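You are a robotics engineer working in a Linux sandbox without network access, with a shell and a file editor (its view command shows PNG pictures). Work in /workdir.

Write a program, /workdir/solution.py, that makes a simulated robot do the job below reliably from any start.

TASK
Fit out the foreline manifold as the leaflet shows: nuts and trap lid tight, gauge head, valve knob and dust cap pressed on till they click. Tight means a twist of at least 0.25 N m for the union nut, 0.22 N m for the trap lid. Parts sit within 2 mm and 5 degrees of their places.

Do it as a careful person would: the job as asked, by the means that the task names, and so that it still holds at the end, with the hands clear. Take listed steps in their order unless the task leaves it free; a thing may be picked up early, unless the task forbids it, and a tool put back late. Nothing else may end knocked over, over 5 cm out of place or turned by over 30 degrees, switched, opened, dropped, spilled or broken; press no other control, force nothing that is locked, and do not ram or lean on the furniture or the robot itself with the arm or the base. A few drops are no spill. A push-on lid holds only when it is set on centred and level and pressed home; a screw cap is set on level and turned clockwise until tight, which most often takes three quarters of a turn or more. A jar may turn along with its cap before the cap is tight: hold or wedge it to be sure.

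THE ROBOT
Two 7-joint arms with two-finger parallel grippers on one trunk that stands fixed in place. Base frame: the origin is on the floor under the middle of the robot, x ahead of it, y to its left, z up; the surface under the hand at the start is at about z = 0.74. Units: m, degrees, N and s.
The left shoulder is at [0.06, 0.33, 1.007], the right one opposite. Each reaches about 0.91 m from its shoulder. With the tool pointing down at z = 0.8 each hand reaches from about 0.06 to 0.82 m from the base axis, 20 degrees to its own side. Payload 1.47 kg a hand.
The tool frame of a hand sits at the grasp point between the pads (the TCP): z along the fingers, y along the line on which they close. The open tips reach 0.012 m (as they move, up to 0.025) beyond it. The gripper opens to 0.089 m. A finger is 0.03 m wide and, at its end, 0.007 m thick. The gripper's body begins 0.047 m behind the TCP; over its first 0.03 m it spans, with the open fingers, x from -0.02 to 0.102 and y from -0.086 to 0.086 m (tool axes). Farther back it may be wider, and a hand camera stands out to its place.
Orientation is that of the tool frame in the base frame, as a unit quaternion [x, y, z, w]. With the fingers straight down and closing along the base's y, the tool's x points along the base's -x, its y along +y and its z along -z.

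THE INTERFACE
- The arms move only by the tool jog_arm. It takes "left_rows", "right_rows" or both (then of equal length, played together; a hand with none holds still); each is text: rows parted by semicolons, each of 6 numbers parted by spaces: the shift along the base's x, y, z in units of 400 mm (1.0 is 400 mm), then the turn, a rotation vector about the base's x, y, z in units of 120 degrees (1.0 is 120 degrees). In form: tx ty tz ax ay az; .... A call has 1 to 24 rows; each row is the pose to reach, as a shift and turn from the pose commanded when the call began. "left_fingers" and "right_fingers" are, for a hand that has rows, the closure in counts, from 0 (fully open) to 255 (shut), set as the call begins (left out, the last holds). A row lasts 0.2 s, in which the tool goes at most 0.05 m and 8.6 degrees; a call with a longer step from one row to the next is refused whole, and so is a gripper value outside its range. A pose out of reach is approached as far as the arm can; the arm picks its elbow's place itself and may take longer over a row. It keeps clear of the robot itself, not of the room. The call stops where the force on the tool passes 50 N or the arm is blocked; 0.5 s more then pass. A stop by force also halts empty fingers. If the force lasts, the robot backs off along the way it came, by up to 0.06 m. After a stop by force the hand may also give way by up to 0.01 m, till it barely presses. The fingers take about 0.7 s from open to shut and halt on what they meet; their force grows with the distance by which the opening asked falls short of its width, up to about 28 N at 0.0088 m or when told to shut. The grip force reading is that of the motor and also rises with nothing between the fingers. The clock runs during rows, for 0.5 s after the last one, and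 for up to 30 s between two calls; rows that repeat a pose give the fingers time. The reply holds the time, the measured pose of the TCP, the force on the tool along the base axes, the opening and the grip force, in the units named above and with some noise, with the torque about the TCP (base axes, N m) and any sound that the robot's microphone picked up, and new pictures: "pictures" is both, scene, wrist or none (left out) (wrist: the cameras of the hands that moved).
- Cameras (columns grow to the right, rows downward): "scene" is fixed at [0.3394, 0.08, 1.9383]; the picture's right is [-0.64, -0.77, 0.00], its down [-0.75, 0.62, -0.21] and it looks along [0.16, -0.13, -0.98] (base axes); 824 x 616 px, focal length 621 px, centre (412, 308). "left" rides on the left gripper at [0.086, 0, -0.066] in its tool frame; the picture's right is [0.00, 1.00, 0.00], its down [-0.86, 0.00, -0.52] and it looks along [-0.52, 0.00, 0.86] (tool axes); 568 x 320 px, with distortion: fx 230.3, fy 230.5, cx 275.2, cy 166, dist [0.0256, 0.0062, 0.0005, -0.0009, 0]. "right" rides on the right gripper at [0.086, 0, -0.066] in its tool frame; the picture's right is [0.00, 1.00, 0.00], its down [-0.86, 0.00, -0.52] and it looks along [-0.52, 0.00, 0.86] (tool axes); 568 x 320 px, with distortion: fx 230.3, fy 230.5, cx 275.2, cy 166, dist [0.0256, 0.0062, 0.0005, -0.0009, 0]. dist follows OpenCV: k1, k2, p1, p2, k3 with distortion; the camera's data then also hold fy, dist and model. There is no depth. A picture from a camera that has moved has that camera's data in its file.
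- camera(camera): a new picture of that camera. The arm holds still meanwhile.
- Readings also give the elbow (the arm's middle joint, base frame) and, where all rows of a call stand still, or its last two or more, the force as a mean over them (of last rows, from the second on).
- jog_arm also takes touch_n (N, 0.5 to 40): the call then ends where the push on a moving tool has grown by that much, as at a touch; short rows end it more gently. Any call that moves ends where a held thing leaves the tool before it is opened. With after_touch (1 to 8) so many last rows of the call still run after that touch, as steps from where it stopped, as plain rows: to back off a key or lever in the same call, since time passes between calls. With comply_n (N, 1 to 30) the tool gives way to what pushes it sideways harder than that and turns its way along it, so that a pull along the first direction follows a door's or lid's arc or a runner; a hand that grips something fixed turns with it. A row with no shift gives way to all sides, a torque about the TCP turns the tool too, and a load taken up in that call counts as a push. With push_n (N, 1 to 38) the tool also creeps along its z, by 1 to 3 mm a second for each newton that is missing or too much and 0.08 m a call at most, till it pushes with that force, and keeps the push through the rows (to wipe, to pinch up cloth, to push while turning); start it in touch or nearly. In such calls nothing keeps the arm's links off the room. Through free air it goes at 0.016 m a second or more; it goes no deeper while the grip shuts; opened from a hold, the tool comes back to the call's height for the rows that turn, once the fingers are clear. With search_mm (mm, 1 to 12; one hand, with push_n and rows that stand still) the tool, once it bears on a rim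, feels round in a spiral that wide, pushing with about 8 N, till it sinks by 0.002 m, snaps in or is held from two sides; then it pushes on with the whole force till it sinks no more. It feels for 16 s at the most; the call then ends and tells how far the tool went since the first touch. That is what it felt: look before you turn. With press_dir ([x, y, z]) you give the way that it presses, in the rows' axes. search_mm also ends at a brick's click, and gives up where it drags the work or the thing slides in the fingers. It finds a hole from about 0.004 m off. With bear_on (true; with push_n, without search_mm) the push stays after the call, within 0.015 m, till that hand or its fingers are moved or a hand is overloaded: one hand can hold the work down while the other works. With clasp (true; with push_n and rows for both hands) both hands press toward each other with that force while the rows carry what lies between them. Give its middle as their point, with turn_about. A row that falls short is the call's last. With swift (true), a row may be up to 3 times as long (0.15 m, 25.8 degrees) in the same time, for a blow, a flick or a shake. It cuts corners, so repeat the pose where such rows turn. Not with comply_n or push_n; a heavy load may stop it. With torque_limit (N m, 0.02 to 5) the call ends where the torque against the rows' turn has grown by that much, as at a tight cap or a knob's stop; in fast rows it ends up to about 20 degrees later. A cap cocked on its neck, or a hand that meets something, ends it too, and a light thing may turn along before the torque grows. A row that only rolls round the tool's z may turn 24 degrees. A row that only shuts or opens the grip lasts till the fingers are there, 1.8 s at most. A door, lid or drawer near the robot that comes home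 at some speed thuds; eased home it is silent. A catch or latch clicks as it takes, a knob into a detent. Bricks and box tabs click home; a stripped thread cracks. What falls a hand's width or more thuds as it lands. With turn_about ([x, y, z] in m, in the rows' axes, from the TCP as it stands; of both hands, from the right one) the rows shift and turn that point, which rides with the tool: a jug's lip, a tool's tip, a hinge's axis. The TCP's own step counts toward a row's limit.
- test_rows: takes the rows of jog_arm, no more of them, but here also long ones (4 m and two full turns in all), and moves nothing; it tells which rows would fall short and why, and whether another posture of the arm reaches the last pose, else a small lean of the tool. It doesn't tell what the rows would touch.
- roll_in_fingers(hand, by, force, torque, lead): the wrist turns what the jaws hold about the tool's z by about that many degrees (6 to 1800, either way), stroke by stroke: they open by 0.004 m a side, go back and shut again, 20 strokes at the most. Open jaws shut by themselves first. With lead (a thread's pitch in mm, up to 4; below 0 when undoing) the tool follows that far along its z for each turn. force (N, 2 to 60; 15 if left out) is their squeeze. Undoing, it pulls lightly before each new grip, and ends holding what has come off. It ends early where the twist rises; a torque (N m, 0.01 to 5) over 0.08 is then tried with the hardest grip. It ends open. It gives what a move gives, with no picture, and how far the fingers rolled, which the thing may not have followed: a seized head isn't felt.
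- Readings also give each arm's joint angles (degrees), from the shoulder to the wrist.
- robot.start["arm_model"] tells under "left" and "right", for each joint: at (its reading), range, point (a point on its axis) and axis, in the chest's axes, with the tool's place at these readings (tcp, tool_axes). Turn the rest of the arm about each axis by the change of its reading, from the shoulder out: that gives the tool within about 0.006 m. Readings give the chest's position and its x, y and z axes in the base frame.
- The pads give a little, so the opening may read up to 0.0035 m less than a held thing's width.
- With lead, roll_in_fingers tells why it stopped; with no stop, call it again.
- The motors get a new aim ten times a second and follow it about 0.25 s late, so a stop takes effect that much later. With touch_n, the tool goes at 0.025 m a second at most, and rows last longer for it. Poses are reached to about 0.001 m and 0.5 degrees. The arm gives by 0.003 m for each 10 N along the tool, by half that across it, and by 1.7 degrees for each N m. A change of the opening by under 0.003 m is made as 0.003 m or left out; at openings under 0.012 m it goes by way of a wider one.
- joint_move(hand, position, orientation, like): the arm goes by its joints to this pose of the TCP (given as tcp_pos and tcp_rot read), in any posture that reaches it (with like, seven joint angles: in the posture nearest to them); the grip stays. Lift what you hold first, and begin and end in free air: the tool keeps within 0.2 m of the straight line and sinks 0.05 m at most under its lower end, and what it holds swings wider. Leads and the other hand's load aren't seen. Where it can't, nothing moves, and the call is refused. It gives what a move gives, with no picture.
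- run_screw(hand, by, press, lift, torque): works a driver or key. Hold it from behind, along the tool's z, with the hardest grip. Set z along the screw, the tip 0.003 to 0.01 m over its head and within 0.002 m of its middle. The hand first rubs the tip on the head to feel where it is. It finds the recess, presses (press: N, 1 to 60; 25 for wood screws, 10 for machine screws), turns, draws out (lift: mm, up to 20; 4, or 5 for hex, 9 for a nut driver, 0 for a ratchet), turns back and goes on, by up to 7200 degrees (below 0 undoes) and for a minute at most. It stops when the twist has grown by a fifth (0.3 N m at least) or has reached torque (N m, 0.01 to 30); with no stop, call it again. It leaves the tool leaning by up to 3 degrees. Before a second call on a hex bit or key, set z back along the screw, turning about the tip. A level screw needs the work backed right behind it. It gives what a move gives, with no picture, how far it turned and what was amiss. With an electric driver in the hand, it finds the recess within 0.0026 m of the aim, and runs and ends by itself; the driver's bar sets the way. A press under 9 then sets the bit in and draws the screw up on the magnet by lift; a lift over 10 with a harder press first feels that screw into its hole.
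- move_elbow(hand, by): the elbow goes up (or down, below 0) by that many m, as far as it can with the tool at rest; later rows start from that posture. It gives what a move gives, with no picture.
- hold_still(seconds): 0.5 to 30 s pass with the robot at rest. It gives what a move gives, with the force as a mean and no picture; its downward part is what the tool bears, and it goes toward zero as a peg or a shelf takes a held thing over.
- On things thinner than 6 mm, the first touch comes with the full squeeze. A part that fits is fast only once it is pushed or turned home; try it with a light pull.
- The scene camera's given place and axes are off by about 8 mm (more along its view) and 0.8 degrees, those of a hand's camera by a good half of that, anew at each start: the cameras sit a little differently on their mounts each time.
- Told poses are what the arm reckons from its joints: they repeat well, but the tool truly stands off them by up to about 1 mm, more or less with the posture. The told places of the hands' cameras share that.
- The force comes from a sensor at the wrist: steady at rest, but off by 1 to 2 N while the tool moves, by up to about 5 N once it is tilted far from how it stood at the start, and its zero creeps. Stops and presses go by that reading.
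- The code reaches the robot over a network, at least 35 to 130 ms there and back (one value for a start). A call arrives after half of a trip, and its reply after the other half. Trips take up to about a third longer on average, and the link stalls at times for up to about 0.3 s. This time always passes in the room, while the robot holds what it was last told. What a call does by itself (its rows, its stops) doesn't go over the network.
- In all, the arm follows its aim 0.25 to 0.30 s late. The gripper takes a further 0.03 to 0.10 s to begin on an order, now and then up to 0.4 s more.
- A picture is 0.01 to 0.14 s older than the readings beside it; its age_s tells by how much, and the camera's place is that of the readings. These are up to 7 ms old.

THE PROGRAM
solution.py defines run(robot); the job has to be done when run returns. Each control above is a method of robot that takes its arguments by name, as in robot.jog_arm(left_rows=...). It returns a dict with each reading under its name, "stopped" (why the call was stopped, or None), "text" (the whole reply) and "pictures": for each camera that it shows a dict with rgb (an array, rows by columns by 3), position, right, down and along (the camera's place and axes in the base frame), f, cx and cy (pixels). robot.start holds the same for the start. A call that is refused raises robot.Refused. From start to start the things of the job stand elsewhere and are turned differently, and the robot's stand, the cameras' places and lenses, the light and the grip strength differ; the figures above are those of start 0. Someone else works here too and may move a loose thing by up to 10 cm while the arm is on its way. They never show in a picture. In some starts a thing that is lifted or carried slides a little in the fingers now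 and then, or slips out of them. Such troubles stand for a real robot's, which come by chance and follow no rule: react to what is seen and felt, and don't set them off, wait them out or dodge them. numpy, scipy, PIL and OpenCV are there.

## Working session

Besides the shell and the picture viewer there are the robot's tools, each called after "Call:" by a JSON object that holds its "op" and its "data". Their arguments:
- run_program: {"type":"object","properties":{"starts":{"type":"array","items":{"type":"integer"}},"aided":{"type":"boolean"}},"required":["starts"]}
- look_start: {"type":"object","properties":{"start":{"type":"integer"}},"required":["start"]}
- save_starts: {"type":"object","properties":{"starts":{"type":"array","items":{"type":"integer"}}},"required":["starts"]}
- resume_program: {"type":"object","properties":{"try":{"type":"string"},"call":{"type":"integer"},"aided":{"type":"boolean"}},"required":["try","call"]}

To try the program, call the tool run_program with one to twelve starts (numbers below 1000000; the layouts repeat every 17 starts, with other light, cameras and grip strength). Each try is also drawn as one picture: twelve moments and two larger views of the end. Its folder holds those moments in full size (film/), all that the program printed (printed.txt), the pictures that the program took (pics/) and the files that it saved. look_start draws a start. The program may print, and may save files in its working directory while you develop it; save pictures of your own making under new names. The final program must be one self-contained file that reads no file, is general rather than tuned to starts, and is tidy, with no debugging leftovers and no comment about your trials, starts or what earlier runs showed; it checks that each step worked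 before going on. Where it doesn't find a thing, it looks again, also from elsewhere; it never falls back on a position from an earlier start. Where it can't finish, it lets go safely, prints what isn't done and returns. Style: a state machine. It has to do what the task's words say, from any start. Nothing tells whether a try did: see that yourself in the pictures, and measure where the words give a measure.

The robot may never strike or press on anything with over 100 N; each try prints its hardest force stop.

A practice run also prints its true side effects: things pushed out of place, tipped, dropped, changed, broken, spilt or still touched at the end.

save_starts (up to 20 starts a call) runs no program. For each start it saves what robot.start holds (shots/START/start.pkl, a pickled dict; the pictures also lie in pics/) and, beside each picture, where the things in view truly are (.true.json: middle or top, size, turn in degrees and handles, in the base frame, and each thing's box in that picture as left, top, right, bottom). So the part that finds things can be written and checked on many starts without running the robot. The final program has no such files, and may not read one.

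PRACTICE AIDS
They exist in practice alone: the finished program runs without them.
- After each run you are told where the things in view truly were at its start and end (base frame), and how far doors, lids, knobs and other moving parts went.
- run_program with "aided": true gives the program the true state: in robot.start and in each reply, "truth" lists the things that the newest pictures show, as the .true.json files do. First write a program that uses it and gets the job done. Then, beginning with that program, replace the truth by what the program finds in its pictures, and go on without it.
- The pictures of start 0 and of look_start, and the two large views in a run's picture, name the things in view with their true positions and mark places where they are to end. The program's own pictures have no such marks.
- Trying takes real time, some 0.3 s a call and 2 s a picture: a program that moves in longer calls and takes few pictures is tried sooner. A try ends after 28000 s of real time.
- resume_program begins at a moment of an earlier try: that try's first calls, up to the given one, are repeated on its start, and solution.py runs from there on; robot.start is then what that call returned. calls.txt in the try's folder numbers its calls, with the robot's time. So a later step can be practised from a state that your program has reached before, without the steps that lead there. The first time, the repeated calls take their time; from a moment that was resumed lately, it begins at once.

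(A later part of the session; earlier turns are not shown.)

```bash
cd /workdir/dev; wc -l src/*.py; cat src/a_head.py src/b_shapes.py
```

```text
   45 src/a_head.py
  304 src/b_shapes.py
  148 src/c_view.py
  303 src/d_find.py
  234 src/e_arm.py
  283 src/f_plan.py
  642 src/g_job.py
 1959 total
"""Fits out the foreline manifold in the order of its leaflet.

Every part is a solid of revolution. One model of each serves to find it in a
picture, to measure it on the bench, in the fingers or on its port, and to keep
the hand clear of it. A state machine takes the parts one at a time.
Lengths are in metres and angles in degrees unless a comment says otherwise.
"""
import itertools
from dataclasses import dataclass, field, replace
from functools import cached_property, lru_cache

import cv2
import numpy as np
from scipy import ndimage
from scipy.optimize import least_squares
from scipy.spatial import ConvexHull
from scipy.spatial.transform import Rotation

MM = 0.001
UP = np.array([0.0, 0.0, 1.0])
BENCH = 0.74


def unit(v):
    v = np.asarray(v, float)
    return v / np.maximum(np.linalg.norm(v, axis=-1, keepdims=True), 1e-12)


def heading(angle):
    return np.array([np.cos(np.radians(angle)), np.sin(np.radians(angle))])


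def bearing(v):
    return float(np.degrees(np.arctan2(v[1], v[0])))


def wrap(angle):
    return (angle + 180.0) % 360.0 - 180.0


def apart(a, b):
    """Level distance between two points."""
    return float(np.hypot(a[0] - b[0], a[1] - b[1]))


# ---------------------------------------------------------------- shapes

# Each finish has two shades: that of faces which look up, and that of the others.
# A shade is a lightness, a warmth and a greenness against the bench top.
FINISHES = {
    "steel": ((0.26, 0.11, 0.01), (-0.25, 0.03, 0.00)),
    "rim": ((0.08, 0.08, 0.00), (-0.47, 0.02, 0.00)),
    "white": ((0.19, 0.20, 0.03), (-0.15, 0.19, 0.03)),
    "slate": ((-0.50, 0.03, 0.00), (-0.75, 0.00, 0.00)),
    "black": ((-0.70, 0.00, 0.00), (-0.78, 0.00, 0.00)),
    "brass": ((0.06, 1.13, 0.43), (-0.32, 1.22, 0.33)),
    "orange": ((-0.19, 1.74, -0.08), (-0.55, 1.13, -0.30)),
    "red": ((-0.24, 1.44, -0.99), (-0.61, 0.81, -0.59)),
    "green": ((-0.30, -0.16, 0.77), (-0.68, -0.11, 0.46)),
    "blue": ((-0.16, -1.50, -0.16), (-0.66, -0.71, -0.21)),
}
SHADES = np.array(list(FINISHES.values())).reshape(-1, 3)


class Shape:
    """A solid of revolution, given by its outline of (radius, height, finish) in mm.

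    The outline runs outward along the bottom, up the side and inward over the
    top. Each finish is that of the face which begins at its corner.
    """
    CELL = 0.25 * MM

    def __init__(self, outline):
        self.corners = np.array([c[:2] for c in outline], float) * MM
        self.finishes = [c[2] for c in outline]
        self.runs = np.roll(self.corners, -1, 0) - self.corners
        self.normals = unit(self.runs[:, ::-1] * [1, -1])
        self.radius, self.height = self.corners.max(0)
        self.wall = self.corners[self.corners[:, 0] > 0.85 * self.radius, 1].max()
        self.real = self.corners[:, 0] + np.roll(self.corners[:, 0], -1) > 0
        cells = np.round(self.corners / self.CELL).astype(np.int32)
        self.solid = np.zeros(cells.max(0)[::-1] + 3, np.uint8)
        cv2.fillPoly(self.solid, [cells + [0, 1]], 1)
        self.solid = cv2.erode(self.solid, np.ones((3, 3), np.uint8))

    @cached_property
    def rests(self):
        """The leans, other than upright, at which it can lie on a level top."""
        weight = self.solid @ np.arange(self.solid.shape[1])
        centre = np.array([0, np.average(np.arange(len(weight)), weights=weight) * self.CELL])
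        both = np.concatenate([self.corners, self.corners * [-1, 1]])
        hull, leans = both[ConvexHull(both).vertices], []
        for corner, run in zip(hull, np.roll(hull, -1, 0) - hull):
            length = np.linalg.norm(run)
            if length > 0.01 and -2 * MM < (centre - corner) @ run / length < length + 2 * MM:
                leans.append(round(bearing(run)) % 360)
        return sorted(lean for lean in leans if 0 < lean <= 180)

    def hides(self, points, eye):
        """Which points (in the shape's frame) it hides from the eye."""
        rays = unit(eye - points)
        nearest = ((UP * self.height / 2 - points) * rays).sum(1)
        span = np.hypot(self.radius, self.height / 2)
        steps = np.maximum(nearest[:, None] + np.arange(-span, span, 0.7 * MM), 0.6 * MM)
        way = points[:, None] + rays[:, None] * steps[..., None]
        col = np.round(np.hypot(way[..., 0], way[..., 1]) / self.CELL).astype(int)
        row = np.round(way[..., 2] / self.CELL).astype(int) + 1
        rows, cols = self.solid.shape
        return self.solid[row.clip(0, rows - 1), col.clip(0, cols - 1)].any(1)

    @staticmethod
    def _swept(section, turn):
        return np.stack([section[..., 0] * np.cos(turn), section[..., 0] * np.sin(turn),
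                         section[..., 1] + 0 * turn], -1)

    def faces(self, eye, step, up):
        """Points on the faces that the eye sees, with their shades and apparent areas."""
        points, areas, finishes, upward = [], [], [], []
        for i in np.flatnonzero(self.real):
            length = np.linalg.norm(self.runs[i])
            bands = max(1, round(length / step))
            for band in range(bands):
                at = self.corners[i] + self.runs[i] * (band + 0.5) / bands
                count = max(3, round(2 * np.pi * at[0] / step))
                turn = (np.arange(count) + 0.5 * band) * 2 * np.pi / count
                ring = self._swept(at, turn)
                facing = (self._swept(self.normals[i], turn) * unit(eye - ring)).sum(1)
                points.append(ring)
                areas.append(facing * length / bands * 2 * np.pi * at[0] / count)
                finishes += [list(FINISHES).index(self.finishes[i])] * count
                upward.append(self._swept(self.normals[i], turn) @ up > 0.5)
        points, areas = np.concatenate(points), np.concatenate(areas)
        shades = 2 * np.array(finishes) + ~np.concatenate(upward)
        keep = np.flatnonzero(areas > 0)
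        keep = keep[~self.hides(points[keep], eye)]
        return points[keep], shades[keep], areas[keep]

    def edges(self, eye, step):
        """Points and directions of the creases and outlines that the eye sees."""
        points, tangents = [], []
        for i, corner in enumerate(self.corners):
            if corner[0] > 0:
                count = max(10, round(2 * np.pi * corner[0] / step))
                turn = np.arange(count) * 2 * np.pi / count
                ring = self._swept(corner, turn)
                before, after = ((self._swept(self.normals[k], turn) * (eye - ring)).sum(1) > 0
                                 for k in (i - 1, i))
                sharp = (self.normals[i - 1] @ self.normals[i] < 0.3
                         or self.finishes[i - 1] != self.finishes[i])
                keep = (before != after) | (before & after & sharp)
                points.append(ring[keep])
                tangents.append(np.stack([-np.sin(turn), np.cos(turn), 0 * turn], 1)[keep])
            if self.runs[i, 1] > 3 * MM and corner[0] < np.hypot(eye[0], eye[1]):
                count = max(1, round(self.runs[i, 1] / step))
                wall = corner + np.outer((np.arange(count) + 0.5) / count, self.runs[i])
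                graze = np.arccos(corner[0] / np.hypot(eye[0], eye[1]))
                for side in (-graze, graze):
                    points.append(self._swept(wall, np.arctan2(eye[1], eye[0]) + side))
                    tangents.append(np.tile(UP, (count, 1)))
        points, tangents = np.concatenate(points), np.concatenate(tangents)
        keep = ~self.hides(points, eye)
        return points[keep], tangents[keep]


def centring_ring(bore, spigot, outside):
    turns = np.radians(np.linspace(-110, 110, 7))
    rubber = [(outside - 3 + 3 * np.cos(t), 5.5 + 3 * np.sin(t), "black") for t in turns]
    return Shape([(bore, 0, "rim"), (spigot, 0, "rim")] + rubber[:-1]
                 + [rubber[-1][:2] + ("rim",), (spigot, 10.6, "rim"), (bore, 10.6, "rim")])


def fitting(finish, *upper):
    return Shape([(0, 3, finish), (13.5, 3, finish), (13.5, 0, finish), (19.8, 0, finish),
                  (19.8, 5.5, finish)] + list(upper))


SHAPES = {
    "drying cartridge": Shape([(0, 0, "orange"), (19.3, 0, "orange"), (19.3, 28.5, "orange"),
                               (6.4, 28.5, "orange"), (6.4, 46.3, "steel"), (0, 46.3, "steel")]),
    "small ring": centring_ring(10.4, 12.8, 17.4),
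    "large ring": centring_ring(17.2, 19.5, 24.2),
    "gauge tube": fitting("steel", (11.9, 5.5, "steel"), (11.9, 40.5, "steel"), (7.5, 40.5, "black"),
                          (7.5, 51.3, "black"), (0, 51.3, "black")),
    "valve housing": fitting("brass", (11.9, 5.5, "brass"), (11.9, 35.5, "brass"),
                             (3.9, 35.5, "brass"), (3.9, 45.7, "steel"), (0, 45.7, "steel")),
    "blanking stopper": fitting("black", (9.8, 5.5, "black"), (9.8, 31, "black"), (0, 31, "black")),
    "hose nozzle": fitting("white", (11.9, 5.5, "white"), (11.9, 29, "white"), (6.7, 29, "white"),
                           (6.7, 51, "white"), (4.2, 51, "slate"), (0, 51, "slate")),
    "union nut": Shape([(22.5, 0, "blue"), (25.9, 0, "blue"), (25.9, 24, "blue"), (14, 24, "blue"),
                        (14, 19, "blue"), (22.5, 19, "blue")]),
    "trap lid": Shape([(0, 21, "steel"), (25.5, 21, "steel"), (25.5, 0, "steel"), (28.8, 0, "steel"),
                       (28.8, 25.5, "steel"), (16.9, 25.5, "steel"), (16.9, 40.3, "steel"),
                       (0, 40.3, "steel")]),
    "gauge head": Shape([(0, 12, "black"), (8.5, 12, "black"), (8.5, 0, "green"), (19.6, 0, "green"),
                         (19.6, 36, "green"), (14.7, 36, "black"), (3.2, 36, "white"),
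                         (0, 36, "white")]),
    "valve knob": Shape([(0, 10, "black"), (4.5, 10, "black"), (4.5, 0, "slate"), (17, 0, "slate"),
                         (17, 15, "slate"), (0, 15, "slate")]),
    "dust cap": Shape([(0, 20, "red"), (7.5, 20, "red"), (7.5, 0, "red"), (10.3, 0, "red"),
                       (10.3, 22.6, "red"), (0, 22.6, "red")]),
    "port": Shape([(0, 0, "steel"), (21.3, 0, "steel"), (21.3, 14.5, "steel"), (13.4, 14.5, "black"),
                   (13.4, 1, "black"), (0, 1, "black")]),
    "trap": Shape([(0, 0, "steel"), (24.3, 0, "steel"), (24.3, 34, "steel"), (20.5, 34, "steel"),
                   (20.5, 1, "steel"), (0, 1, "steel")]),
}


@dataclass(eq=False)
class Body:
    """A shape at a place: the middle of its bottom, and the way that its top points."""
    kind: str
    base: np.ndarray
    axis: np.ndarray = field(default_factory=UP.copy)

    @property
    def shape(self):
        return SHAPES[self.kind]

    @property
    def frame(self):
        across = unit(np.cross([0.36, 0.48, 0.8], self.axis))
        return np.column_stack([across, np.cross(self.axis, across), self.axis])

    @property
    def middle(self):
        return self.base + self.axis * self.shape.height / 2

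    @property
    def lean(self):
        return float(np.degrees(np.arccos(np.clip(self.axis[2], -1, 1))))

    @property
    def upright(self):
        return self.lean < 45

    @property
    def lying(self):
        return 45 <= self.lean < 170

    @property
    def top(self):
        return self.base[2] + self.extent(UP)

    @property
    def foot(self):
        """The point under its middle, at the level of its lowest point."""
        return np.append(self.middle[:2], self.base[2] - self.extent(-UP))

    @property
    def spread(self):
        """How far it reaches from its middle, seen from above."""
        return float(np.hypot(self.shape.radius, self.shape.height / 2 * np.hypot(*self.axis[:2])))

    def extent(self, way):
        """How far it reaches from the middle of its bottom along a direction."""
        along = float(self.axis @ way)
        return float((self.shape.corners @ [np.sqrt(max(0.0, 1 - along ** 2)), along]).max())

    def local(self, points):
        return (points - self.base) @ self.frame

    def moved(self, shift, turn=(0, 0, 0)):
        """A copy, shifted and turned (in radians) about its middle."""
        axis = Rotation.from_rotvec(turn).apply(self.axis)
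        return Body(self.kind, self.middle + shift - axis * self.shape.height / 2, axis)

    def hides(self, points, eye):
        return self.shape.hides(self.local(points), self.local(eye))

    def faces(self, eye, step):
        points, shades, areas = self.shape.faces(self.local(eye), step, UP @ self.frame)
        return points @ self.frame.T + self.base, shades, areas

    def edges(self, eye, step):
        points, tangents = self.shape.edges(self.local(eye), step)
        return points @ self.frame.T + self.base, tangents @ self.frame.T


def resting(kind, spot, lean=0.0, toward=0.0):
    """A part that rests on a spot with its top leaning toward a bearing."""
    height, across = heading(lean)
    body = Body(kind, np.zeros(3), np.append(across * heading(toward), height))
    return body.moved(spot - body.foot)


@dataclass
class Block:
    """A box between two corners, given in a frame of its own."""
    origin: np.ndarray
    axes: np.ndarray
    low: tuple
    high: tuple

    def hides(self, points, eye):
        start, rays = (eye - self.origin) @ self.axes, (points - eye) @ self.axes
        enter, leave = 0.0, 1.0
        for k in range(3):
            rate = 1 / np.where(np.abs(rays[..., k]) < 1e-9, 1e-9, rays[..., k])
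            one, other = (self.low[k] - start[k]) * rate, (self.high[k] - start[k]) * rate
            enter = np.maximum(enter, np.minimum(one, other))
            leave = np.minimum(leave, np.maximum(one, other))
        return enter < leave

    def skin(self, step):
        """Points all over its surface."""
        lines = [np.linspace(a, b, int((b - a) / step) + 2) for a, b in zip(self.low, self.high)]
        grid = np.stack(np.meshgrid(*lines), -1).reshape(-1, 3)
        outer = ((grid == self.low) | (grid == self.high)).any(1)
        return grid[outer] @ self.axes.T + self.origin


def box_round(body, margin=2 * MM):
    wide = body.shape.radius + margin
    return Block(body.base, body.frame, (-wide, -wide, -margin), (wide, wide, body.shape.height + margin))


def box_between(one, other, half):
    along = unit(other - one)
    return Block(one, Body("port", one, along).frame, (-half, -half, -half),
                 (half, half, np.linalg.norm(other - one) + half))


def tip_reach(opening):
    """How far the finger tips reach beyond the TCP: the fingers swing on 55 mm links."""
    return float(np.sqrt(0.055 ** 2 - (opening / 2 - 0.009) ** 2) - 0.030)


def finger_blocks(position, axes, opening, margin=0.0):
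    pad, tip, blocks = opening / 2, tip_reach(opening), []
    for wide, thick, near, far in ((0.015, 0.008, 0.0, 0.014), (0.015, 0.015, 0.012, 0.044),
                                   (0.018, 0.033, 0.042, 0.062), (0.020, 0.042, 0.059, 0.110)):
        for inner, outer in ((pad, pad + thick), (-pad - thick, -pad)):
            blocks.append(Block(position, axes, (-wide - margin, inner - margin, tip - far),
                                (wide + margin, outer + margin, tip - near + margin)))
    return blocks


@lru_cache(maxsize=None)
def hand_skin(opening):
    """Points on the fingers, the gripper's body, its camera and the wrist, in the tool's frame."""
    here = np.zeros(3), np.eye(3)
    rest = [Block(*here, (-0.038, -0.056, -0.170), (0.038, 0.056, -0.078)),
            Block(*here, (0.060, -0.024, -0.077), (0.102, 0.024, -0.047)),
            Block(*here, (0.030, -0.024, -0.125), (0.120, 0.024, -0.077)),
            Block(*here, (-0.055, -0.055, -0.280), (0.055, 0.055, -0.170))]
    return np.concatenate([block.skin(7 * MM) for block in finger_blocks(*here, opening)]
                          + [block.skin(14 * MM) for block in rest])
```

```bash
cd /workdir/dev; cat src/c_view.py src/d_find.py
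```

```text
# ---------------------------------------------------------------- pictures

class View:
    """One picture with its camera and the parts of the robot that screen its view.

    The correction is a shift and a turn (in radians) in the camera's own axes.
    """

    def __init__(self, picture, correction=None, screens=()):
        self.rgb = np.asarray(picture["rgb"], np.float32)
        self.size = np.array(self.rgb.shape[1::-1])
        self.told_eye = np.array(picture["position"], float)
        axes = np.column_stack([picture["right"], picture["down"], picture["along"]])
        self.told_axes = Rotation.from_matrix(axes).as_matrix()
        self.focal = np.array([picture["f"], picture.get("fy", picture["f"])], float)
        self.centre = np.array([picture["cx"], picture["cy"]], float) - 0.5
        self.dist = np.array(picture.get("dist", np.zeros(5)), float)
        self.screens = list(screens)
        self.correct(np.zeros(6) if correction is None else correction)

    def correct(self, correction):
        self.eye = self.told_eye + self.told_axes @ correction[:3]
        self.axes = self.told_axes @ Rotation.from_rotvec(correction[3:]).as_matrix()

    def project(self, points):
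        seen = (np.asarray(points) - self.eye) @ self.axes
        depth = np.maximum(seen[..., 2], 1e-3)
        x, y = seen[..., 0] / depth, seen[..., 1] / depth
        k1, k2, p1, p2, k3 = self.dist
        r2 = np.minimum(x * x + y * y, 9.0)
        gain = 1 + r2 * (k1 + r2 * (k2 + r2 * k3))
        bent = [x * gain + 2 * p1 * x * y + p2 * (r2 + 2 * x * x),
                y * gain + p1 * (r2 + 2 * y * y) + 2 * p2 * x * y]
        return np.stack(bent, -1) * self.focal + self.centre

    def on_level(self, pixels, height):
        """Where the rays through these pixels meet a level plane."""
        lens = np.array([[self.focal[0], 0, self.centre[0]], [0, self.focal[1], self.centre[1]], [0, 0, 1]])
        flat = cv2.undistortPoints(pixels.reshape(-1, 1, 2).astype(float), lens, self.dist)[:, 0]
        rays = np.column_stack([flat, np.ones(len(flat))]) @ self.axes.T
        far = (self.eye[2] - height) / np.maximum(-rays[:, 2:], 0.02)
        return (self.eye + rays * far).reshape(*pixels.shape[:-1], 3)

    def inside(self, pixels, margin=2):
        return ((pixels >= margin) & (pixels <= self.size - 1 - margin)).all(-1)

    def pixel_size(self, point):
        return float(np.linalg.norm(point - self.eye) / self.focal[0])

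    def sees(self, points, others=()):
        seen = self.inside(self.project(points))
        for other in [*self.screens, *others]:
            if len(points):
                seen &= ~other.hides(points, self.eye)
        return seen

    def sample(self, pixels, image=None):
        pixels = np.clip(pixels, -9, 9999).astype(np.float32)
        return cv2.remap(self.rgb if image is None else image, pixels[..., 0], pixels[..., 1],
                         cv2.INTER_LINEAR, borderMode=cv2.BORDER_REPLICATE)


class Outline:
    """The edges of a body in a view, with the picture's contrast across each of them."""
    STEP = 0.25

    def __init__(self, view, body, others, reach):
        points, tangents = body.edges(view.eye, max(1.5 * view.pixel_size(body.middle), 0.9 * MM))
        keep = view.sees(points, others) & (points[:, 2] > BENCH - MM)
        self.view, self.points = view, points[keep]
        self.share = keep.mean()
        if keep.sum() < 12:
            self.share = 0.0
            return
        self.pixels = view.project(self.points)
        along = unit(view.project(self.points + tangents[keep] * 0.1 * MM) - self.pixels)
        self.normals = along[:, ::-1] * [1, -1]
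        count = int((reach + 1.5) / self.STEP)
        self.offsets = np.arange(-count, count + 1) * self.STEP
        across = self.pixels[:, None] + self.normals[:, None] * self.offsets[:, None]
        colours = sum(view.sample(across + along[:, None] * k) for k in (-0.8, 0, 0.8)) / 3
        slope = ndimage.gaussian_filter1d(colours, 0.6 / self.STEP, axis=1, order=1) / self.STEP
        level = ndimage.gaussian_filter1d(colours.mean(2), 1.5 / self.STEP, axis=1) + 60
        contrast = np.linalg.norm(slope, axis=2) / level
        self.strength = contrast / (contrast + 0.12)
        self.contrast = contrast

    def motion(self, shifts):
        """How far each edge point moves across its edge, in pixels, for shifts of the points."""
        return ((self.view.project(self.points + shifts) - self.pixels) * self.normals).sum(-1)

    def support(self, offsets):
        index = np.round((offsets - self.offsets[0]) / self.STEP).astype(int)
        return self.strength[np.arange(len(self.points)), index.clip(0, len(self.offsets) - 1)]

    def peaks(self, window):
        """For each point: the offset of the picture's edge next to it, and that edge's strength."""
        c = self.contrast
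        crest = np.zeros(c.shape, bool)
        crest[:, 1:-1] = (c[:, 1:-1] >= c[:, :-2]) & (c[:, 1:-1] > c[:, 2:])
        worth = crest * self.strength * np.exp(-0.5 * (self.offsets / window) ** 2)
        rows, best = np.arange(len(c)), worth.argmax(1).clip(1, c.shape[1] - 2)
        low, top, high = (c[rows, best + k] for k in (-1, 0, 1))
        fine = 0.5 * (low - high) / np.minimum(low - 2 * top + high, -1e-9)
        return (self.offsets[best] + fine.clip(-1, 1) * self.STEP,
                self.strength[rows, best] * crest[rows, best])


LEVEL = np.array([[1.0, 0, 0, 0, 0, 0], [0, 1.0, 0, 0, 0, 0]])


def fit_edges(view, body, freedoms, search=0.0, others=()):
    """Moves a body until its edges lie on the picture's; returns it with the quality of the fit.

    Each row of freedoms is a shift and a turn by which the body may well be off.
    The first two are also searched through, as far as `search`.
    """
    pixel = view.pixel_size(body.middle)
    if search:
        outline = Outline(view, body, others, 1.5 * search / pixel)
        if outline.share < 0.15:
            return body, 0.0
        ways = unit(freedoms[:2, :3])
        rates = np.array([outline.motion(way * 0.1 * MM) / (0.1 * MM) for way in ways])
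        line = np.arange(-search, search + 1e-9, max(0.5 * pixel, search / 25))
        grid = np.array([p for p in itertools.product(line, line) if np.hypot(*p) <= search])
        body = body.moved(grid[outline.support(grid @ rates).mean(1).argmax()] @ ways)
    start, amounts = body, np.zeros(len(freedoms))
    for window in (1.5, 1.2, 0.9, 0.9):
        outline = Outline(view, body, others, 3.0)
        if outline.share < 0.15:
            return body, 0.0
        offsets, strengths = outline.peaks(window)
        arms = outline.points - body.middle
        rates = np.column_stack([outline.motion(0.01 * (f[:3] + np.cross(f[3:], arms))) / 0.01
                                 for f in freedoms])
        step = np.zeros(len(freedoms))
        for _ in range(4):
            misses = (offsets - rates @ step) / (0.6 * window)
            weights = strengths ** 2 / (1 + misses ** 2) ** 2
            step = np.linalg.solve(rates.T @ (rates * weights[:, None]) + np.eye(len(step)),
                                   rates.T @ (weights * offsets) - amounts)
        amounts += step
        change = amounts @ freedoms
        body = start.moved(change[:3], change[3:])
    return body, float(np.mean(strengths * (np.abs(offsets - rates @ step) < 0.9)))


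# ---------------------------------------------------------------- the manifold and its leaflet

PORTS = {"trap": 0.162, "gauge": 0.080, "vent": 0.0, "spare": -0.080, "pump": -0.160}
SMALL_PORTS = ("gauge", "vent", "spare", "pump")
DECK = 0.035
RIM = DECK + SHAPES["port"].height


def level_axes(angle):
    return Rotation.from_euler("z", angle, degrees=True).as_matrix()


def disc_grid(middle, radius, step):
    line = np.arange(-round(radius / step), round(radius / step) + 1) * step
    grid = np.stack(np.meshgrid(line, line, [0.0]), -1).reshape(-1, 3)
    return middle + grid[np.linalg.norm(grid, axis=1) <= radius + 1e-9]


def circle(radius, count):
    return np.array([[*heading(a), 0.0] for a in np.arange(count) * 360 / count]) * radius


@dataclass
class Manifold:
    """Its frame stands on the bench under the vent port, with y toward the trap."""
    origin: np.ndarray
    angle: float

    def at(self, x, y, z):
        return self.origin + level_axes(self.angle) @ [x, y, z]

    def socket(self, port):
        return Body("trap" if port == "trap" else "port", self.at(0, PORTS[port], DECK))

    def blocks(self):
        frame = self.origin, level_axes(self.angle)
        return [Block(*frame, (-0.030, -0.192, 0), (0.030, 0.194, DECK + MM)),
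                Block(*frame, (-0.020, -0.215, 0), (0.020, 0.217, 0.007))]


def find_manifold(view, near=None):
    """Finds the row of four dark bores in bright rims; returns it with the contrast of its bores."""
    step = 2.5 * MM
    if near is None:
        middle, span, angles, unseen = (0.55, 0.0), (0.4, 0.95), np.arange(-21, 22, 1.5), 0.0
    else:
        middle, span, angles, unseen = near.origin, (0.08, 0.3), [near.angle], 0.4
    xs, ys = (middle[k] + np.arange(-span[k], span[k], step) for k in (0, 1))
    plane = np.stack(np.meshgrid(xs, ys, [BENCH + RIM], indexing="ij"), -1)[:, :, 0]
    light, seen = view.sample(view.project(plane)).mean(2) + 15, view.sees(plane)
    if not seen.any():
        return near, 0.0
    radius = np.hypot(*np.mgrid[-9:10, -9:10]) * step
    inner, outer = (ring / ring.sum() for ring in (radius < 0.011, np.abs(radius - 0.0175) < 0.002))
    rim = cv2.filter2D(np.log(np.minimum(light, np.median(light[seen]))), -1, outer)
    bore = np.where(ndimage.minimum_filter(seen, 11), rim - np.log(cv2.filter2D(light, -1, inner)), unseen)
    too_far = near is not None and np.linalg.norm(plane - near.origin - UP * RIM, axis=2) > 0.039
    best, manifold = 0.0, near
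    for angle in angles:
        dx, dy = heading(angle + 90) / step
        row = [cv2.warpAffine(bore, np.float32([[1, 0, -y * dy], [0, 1, -y * dx]]), bore.shape[::-1])
               for y in [PORTS[port] for port in SMALL_PORTS] + [PORTS["pump"] - 0.08]]
        score = np.tensordot([0.45, 0.25, 0.2, 0.1], np.sort(row[:4], 0), 1)
        score -= 0.7 * np.maximum(row[4] - 0.4, 0) + 9 * too_far
        at = np.unravel_index(score.argmax(), score.shape)
        if score[at] > best:
            best, manifold = float(score[at]), Manifold(plane[at] - UP * RIM, float(angle))
    return manifold, best


@dataclass
class Leaflet:
    """Its frame stands at the middle of its foot, with x pointing behind it."""
    origin: np.ndarray
    angle: float
    HALF, LENGTH, LEAN = 0.21, 0.30, 30.0

    @property
    def axes(self):
        return Rotation.from_euler("yz", [self.LEAN, self.angle], degrees=True).as_matrix()

    def blocks(self):
        wide = self.HALF + 0.006
        return [Block(self.origin, self.axes, (-0.006, -wide, -0.006), (0.01, wide, self.LENGTH + 0.01)),
                Block(self.origin, level_axes(self.angle), (-0.004, -wide, 0), (0.4, wide, 0.01))]


def find_leaflet(views, manifold):
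    """Finds the warm white sheet behind the manifold by its foot and its sides."""
    foot = [(0, y, 0, 0, 0, 1) for y in np.linspace(-0.2, 0.2, 21)]
    sides = [(0, -s * Leaflet.HALF, z, 0, s, 0) for s in (1, -1) for z in np.linspace(0.01, 0.15, 8)]
    border, inward = np.split(np.array(foot + sides), 2, 1)
    warmth = []
    for view in views:
        tone = np.log(cv2.GaussianBlur(view.rgb, (0, 0), 1.0) + 10)
        warmth.append(tone[..., 0] - tone[..., 2] + 0.3 * tone.mean(2))
    best = Leaflet(manifold.at(0.18, 0, 0), manifold.angle)
    for span, step, turns in ((0.16, 0.005, np.arange(-15, 16, 1.5)), (0.006, 0.002, [-1, 0, 1])):
        places, found = disc_grid(best.origin, span, step), []
        places = places[np.abs((places - manifold.origin) @ level_axes(manifold.angle)[:, 0] - 0.18) < 0.07]
        for angle in np.add(best.angle, turns):
            axes, score = Leaflet(best.origin, angle).axes, 0.0
            for view, image in zip(views, warmth):
                paper, bench = (places[:, None] + (border + inward * k) @ axes.T for k in (0.005, -0.007))
                inner, outer = view.project(paper), view.project(bench)
                contrast = np.tanh((view.sample(inner, image) - view.sample(outer, image)) / 0.16)
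                score = score + (contrast * view.inside(inner)).mean(1)
            found.append((score.max(), Leaflet(places[score.argmax()], float(angle))))
        contrast, best = max(found, key=lambda pair: pair[0])
    return best, float(contrast)


# ---------------------------------------------------------------- finding loose parts by their colours

USUAL_MATCH = {"drying cartridge": 0.92, "small ring": 0.84, "large ring": 0.84, "gauge tube": 0.72,
               "valve housing": 0.89, "blanking stopper": 0.94, "hose nozzle": 0.74, "union nut": 0.91,
               "trap lid": 0.76, "gauge head": 0.91, "valve knob": 0.95, "dust cap": 0.94}
SHINY = ("gauge tube", "hose nozzle", "trap lid")
REVERSIBLE = ("small ring", "large ring")
CLOSE_PIXEL = 1.3 * MM


def tones(rgb, bench):
    """Lightness, warmth and greenness against the bench's own colour."""
    red, green, blue = np.moveaxis((rgb + 5) / (bench + 5) - 1, -1, 0)
    return np.stack([(red + green + blue) / 3, 2 * (red - blue), 3 * green - 1.5 * (red + blue)], -1)


def pattern(body, eye):
    """Points on a body and on the bench round it, with their expected tones and apparent areas."""
    step = (body.shape.radius + 10 * MM) / 8
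    points, shades, areas = body.faces(eye, step)
    floor = disc_grid(body.foot, body.spread + 14 * MM, 1.3 * step)
    floor = floor[~body.hides(floor, eye)]
    if body.lying:
        gap = np.linalg.norm((floor[:, None] - points)[..., :2], axis=2).min(1) / MM - 1
    else:
        gap = (np.hypot(*(floor - body.middle)[:, :2].T) - body.spread) / MM
    out, wall = np.maximum(gap, 0), (body.shape.wall if body.upright else body.shape.radius) / MM
    shadow = np.where(gap < -4, -0.72, -0.55) * wall / (wall + 6 + 2 * out + 0.6 * out ** 2)
    return (np.concatenate([points, floor]), np.concatenate([SHADES[shades], np.outer(shadow, [1, 0, 0])]),
            np.concatenate([areas, (1.3 * step) ** 2 * unit(eye - floor)[:, 2]]), len(points))


@lru_cache(maxsize=None)
def resting_pattern(kind, lean, toward, elevation):
    """The pattern of a part that rests on the origin, as seen from that high over the x axis."""
    across, height = heading(elevation)
    return pattern(resting(kind, np.zeros(3), lean, toward), np.array([across, 0, height]) * 0.3)


@dataclass(eq=False)
class Sighting:
    """A part as a picture showed it. Its colours and its edges each match it from 0 to 1."""
    body: Body
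    colours: float
    edges: float
    share: float
    pixel: float
    expected: bool = False

    @property
    def worth(self):
        return self.colours + 0.4 * self.edges

    @property
    def convincing(self):
        if self.expected:
            return self.share > 0.3 and self.colours > 0.5 and self.edges > 0.28
        return self.share > 0.5 and self.worth > 0.85 and self.edges > (0.33 if self.body.upright else 0.27)


def touching(one, other):
    return apart(one.middle, other.middle) < 0.85 * sum(
        min(body.spread, body.shape.radius) for body in (one, other))


class Bench:
    """A view of the bench: which pixels show it, and their tones against its bare top."""

    def __init__(self, view, zone, blocks):
        self.view, self.blocks, size = view, blocks, tuple(view.size)
        small = cv2.resize(view.rgb, tuple(view.size // 2), interpolation=cv2.INTER_AREA)
        pixels = np.stack(np.meshgrid(*(np.arange(n) * 2 + 0.5 for n in view.size // 2)), -1)
        floor = view.on_level(pixels, BENCH)
        shown = np.linalg.norm(floor - view.eye, axis=2) < 4 * MM * view.focal[0]
        for block in [*view.screens, *blocks]:
            shown[shown] = ~block.hides(floor[shown], view.eye)
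        bare = shown & zone(floor)
        top = np.median(small[bare], 0) if bare.any() else np.full(3, 150.0)
        blur = 0.005 * view.focal[0] / (view.eye[2] - BENCH)
        for spread in (0.28, 0.2, 0.16):
            like = bare * np.exp(-(tones(small, top) ** 2).sum(2) / spread ** 2)
            sums = cv2.resize(np.dstack([small * like[..., None], like]), tuple(view.size // 8),
                              interpolation=cv2.INTER_AREA)
            sums = cv2.resize(cv2.GaussianBlur(sums, (0, 0), blur), small.shape[1::-1])
            top = (sums[..., :3] + 0.01 * top) / (sums[..., 3:] + 0.01)
        shown = cv2.resize(shown.astype(np.uint8), size, interpolation=cv2.INTER_NEAREST)
        self.shown = np.pad(shown, 1)
        self.tones = np.pad(tones(cv2.GaussianBlur(view.rgb, (0, 0), 0.55), cv2.resize(top, size)),
                            ((1, 1), (1, 1), (0, 0))).astype(np.float32)

    def cells(self, points):
        pixels = np.round(self.view.project(points)).clip(-1, self.view.size).astype(int) + 1
        return pixels[..., 1], pixels[..., 0]

    def match(self, points, expected, areas, count):
        """How much of what shows at these points the expected tones explain, and the share on show."""
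        cells = self.cells(points)
        weights, seen = self.shown[cells] * areas, self.tones[cells]
        share = weights[..., :count].sum(-1) / areas[:count].sum()
        both = (np.einsum("...k,...k", seen, expected) * weights).sum(-1)
        model = weights @ (expected ** 2).sum(1) + 1e-12
        picture = ((np.einsum("...k,...k", seen, seen) + 0.003) * weights).sum(-1) + 1e-12
        gain = (both / model).clip(0.7, 1.35)
        return (2 * gain * both - gain ** 2 * model) / picture * np.minimum(1, 0.25 + share), share

    def match_resting(self, kind, places, lean=0, toward=0):
        """The match of a part at many places; its top leans by `toward` from the way to the camera."""
        sight = self.view.eye - places - UP * SHAPES[kind].height / 2
        across = np.hypot(sight[:, 0], sight[:, 1])
        elevations = np.round(np.degrees(np.arctan2(sight[:, 2], across)) / 8) * 8
        way = sight * [1, 1, 0] / np.maximum(across, 1e-6)[:, None]
        frames = np.stack([way, np.cross(UP, way), np.broadcast_to(UP, way.shape)], 1)
        colours = np.zeros(len(places))
        for elevation in np.unique(elevations):
            some = elevations == elevation
            points, *rest = resting_pattern(kind, lean, toward, elevation)
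            colours[some] = self.match(places[some, None] + points @ frames[some], *rest)[0]
        return colours / USUAL_MATCH[kind]

    def share_shown(self, body):
        return float(self.match(*pattern(body, self.view.eye))[1])

    def likeness(self, body, colours):
        """Shiny parts mirror the hand when it is near, so their colours then count for less."""
        near = self.view.pixel_size(body.middle) < CLOSE_PIXEL
        return 0.52 + 0.48 * max(colours, 0) if near and body.kind in SHINY else colours

    def odd_places(self, places):
        """Those of the places over which something else than the bench shows."""
        odd = (self.shown > 0) & ((np.linalg.norm(self.tones, axis=2) > 0.22) | (self.tones[..., 0] > 0.09))
        probes = np.concatenate([circle(r, 6) + UP * z for r, z in ((0.005, 0.02), (0.014, 0.008))])
        rim = self.cells(places[:, None] + circle(0.05, 12))
        return places[(odd[self.cells(places[:, None] + probes)].sum(1) >= 5) & (odd[rim].sum(1) < 9)]

    def strike_out(self, body):
        pixels = self.view.project(body.edges(self.view.eye, 3 * MM)[0]) + 1
        mask = np.zeros(self.shown.shape, np.uint8)
        cv2.fillConvexPoly(mask, cv2.convexHull(np.round(pixels).astype(np.int32)), 1)
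        self.shown[cv2.dilate(mask, np.ones((5, 5), np.uint8)) > 0] = 0

    def sighting(self, body, found=(), expected=False):
        """What the picture makes of a part that is thought to rest about there."""
        others = [s.body for s in found if apart(s.body.base, body.base) < 0.09]
        others += [block for block in self.blocks if block.hides(disc_grid(body.foot, 0.04, 0.02),
                                                                 self.view.eye).any()]
        freedoms, starts = LEVEL * 2 * MM, [body]
        if body.lying:
            freedoms = np.concatenate([freedoms, [[0, 0, 0, 0, 0, 0.1]]])
            starts = [body.moved(0, UP * turn) for turn in (-0.2, -0.1, 0, 0.1, 0.2)]
        body, edges = max((fit_edges(self.view, start, freedoms, (7 if expected else 4) * MM, others)
                           for start in starts), key=lambda fit: fit[1])
        colours, share = self.match(*pattern(body, self.view.eye))
        return Sighting(body, self.likeness(body, float(colours) / USUAL_MATCH[body.kind]), edges,
                        float(share), self.view.pixel_size(body.base), expected)

    def guesses(self, places, kind, lean):
        """The likeliest ways in which a part rests on these places at a lean, each with its likeness."""
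        turns = range(0, 360, 20) if lean % 180 else [0]
        colours, found = np.array([self.match_resting(kind, places, lean, turn) for turn in turns]), []
        while len(found) < (4 if lean else 12) and colours.max() > 0.3:
            way, best = np.unravel_index(colours.argmax(), colours.shape)
            near = disc_grid(places[best], 3 * MM, MM)
            for turn in {turns[way], turns[(way + len(turns) // 2) % len(turns)]}:
                fine = self.match_resting(kind, near, lean, turn)
                body = resting(kind, near[fine.argmax()], lean, turn + bearing(self.view.eye - places[best]))
                found.append((self.likeness(body, fine.max()), body))
            colours[:, np.linalg.norm(places - places[best], axis=1) < 0.025] = 0
        return found

    def parts(self, places, kinds, upset=(), known=()):
        """The parts that rest on these places, the plainest first.

        Only the upset kinds are also sought lying or upside down. The known parts are expected.
        """
        places, found = self.odd_places(places), []
        guesses = [(self.sighting(body, expected=True).colours, body) for body in known]
        for kind in kinds if len(places) else ():
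            for lean in [0] + SHAPES[kind].rests * (kind in upset and kind not in REVERSIBLE):
                guesses += self.guesses(places, kind, lean)
        guesses = sorted((guess for guess in guesses if guess[0] > 0.5), key=lambda guess: -guess[0])
        while guesses:
            plainest, first = guesses[0]
            rivals = [self.sighting(body, found, body in known) for score, body in guesses
                      if touching(body, first) and (score > plainest - 0.2 or body in known)]
            rivals, guesses = [rival for rival in rivals if rival.convincing], guesses[1:]
            if rivals:
                best = max(rivals, key=lambda rival: rival.worth + 0.04 * rival.expected)
                found.append(best)
                self.strike_out(best.body)
                guesses = [guess for guess in guesses if not touching(guess[1], best.body)]
        return found
```

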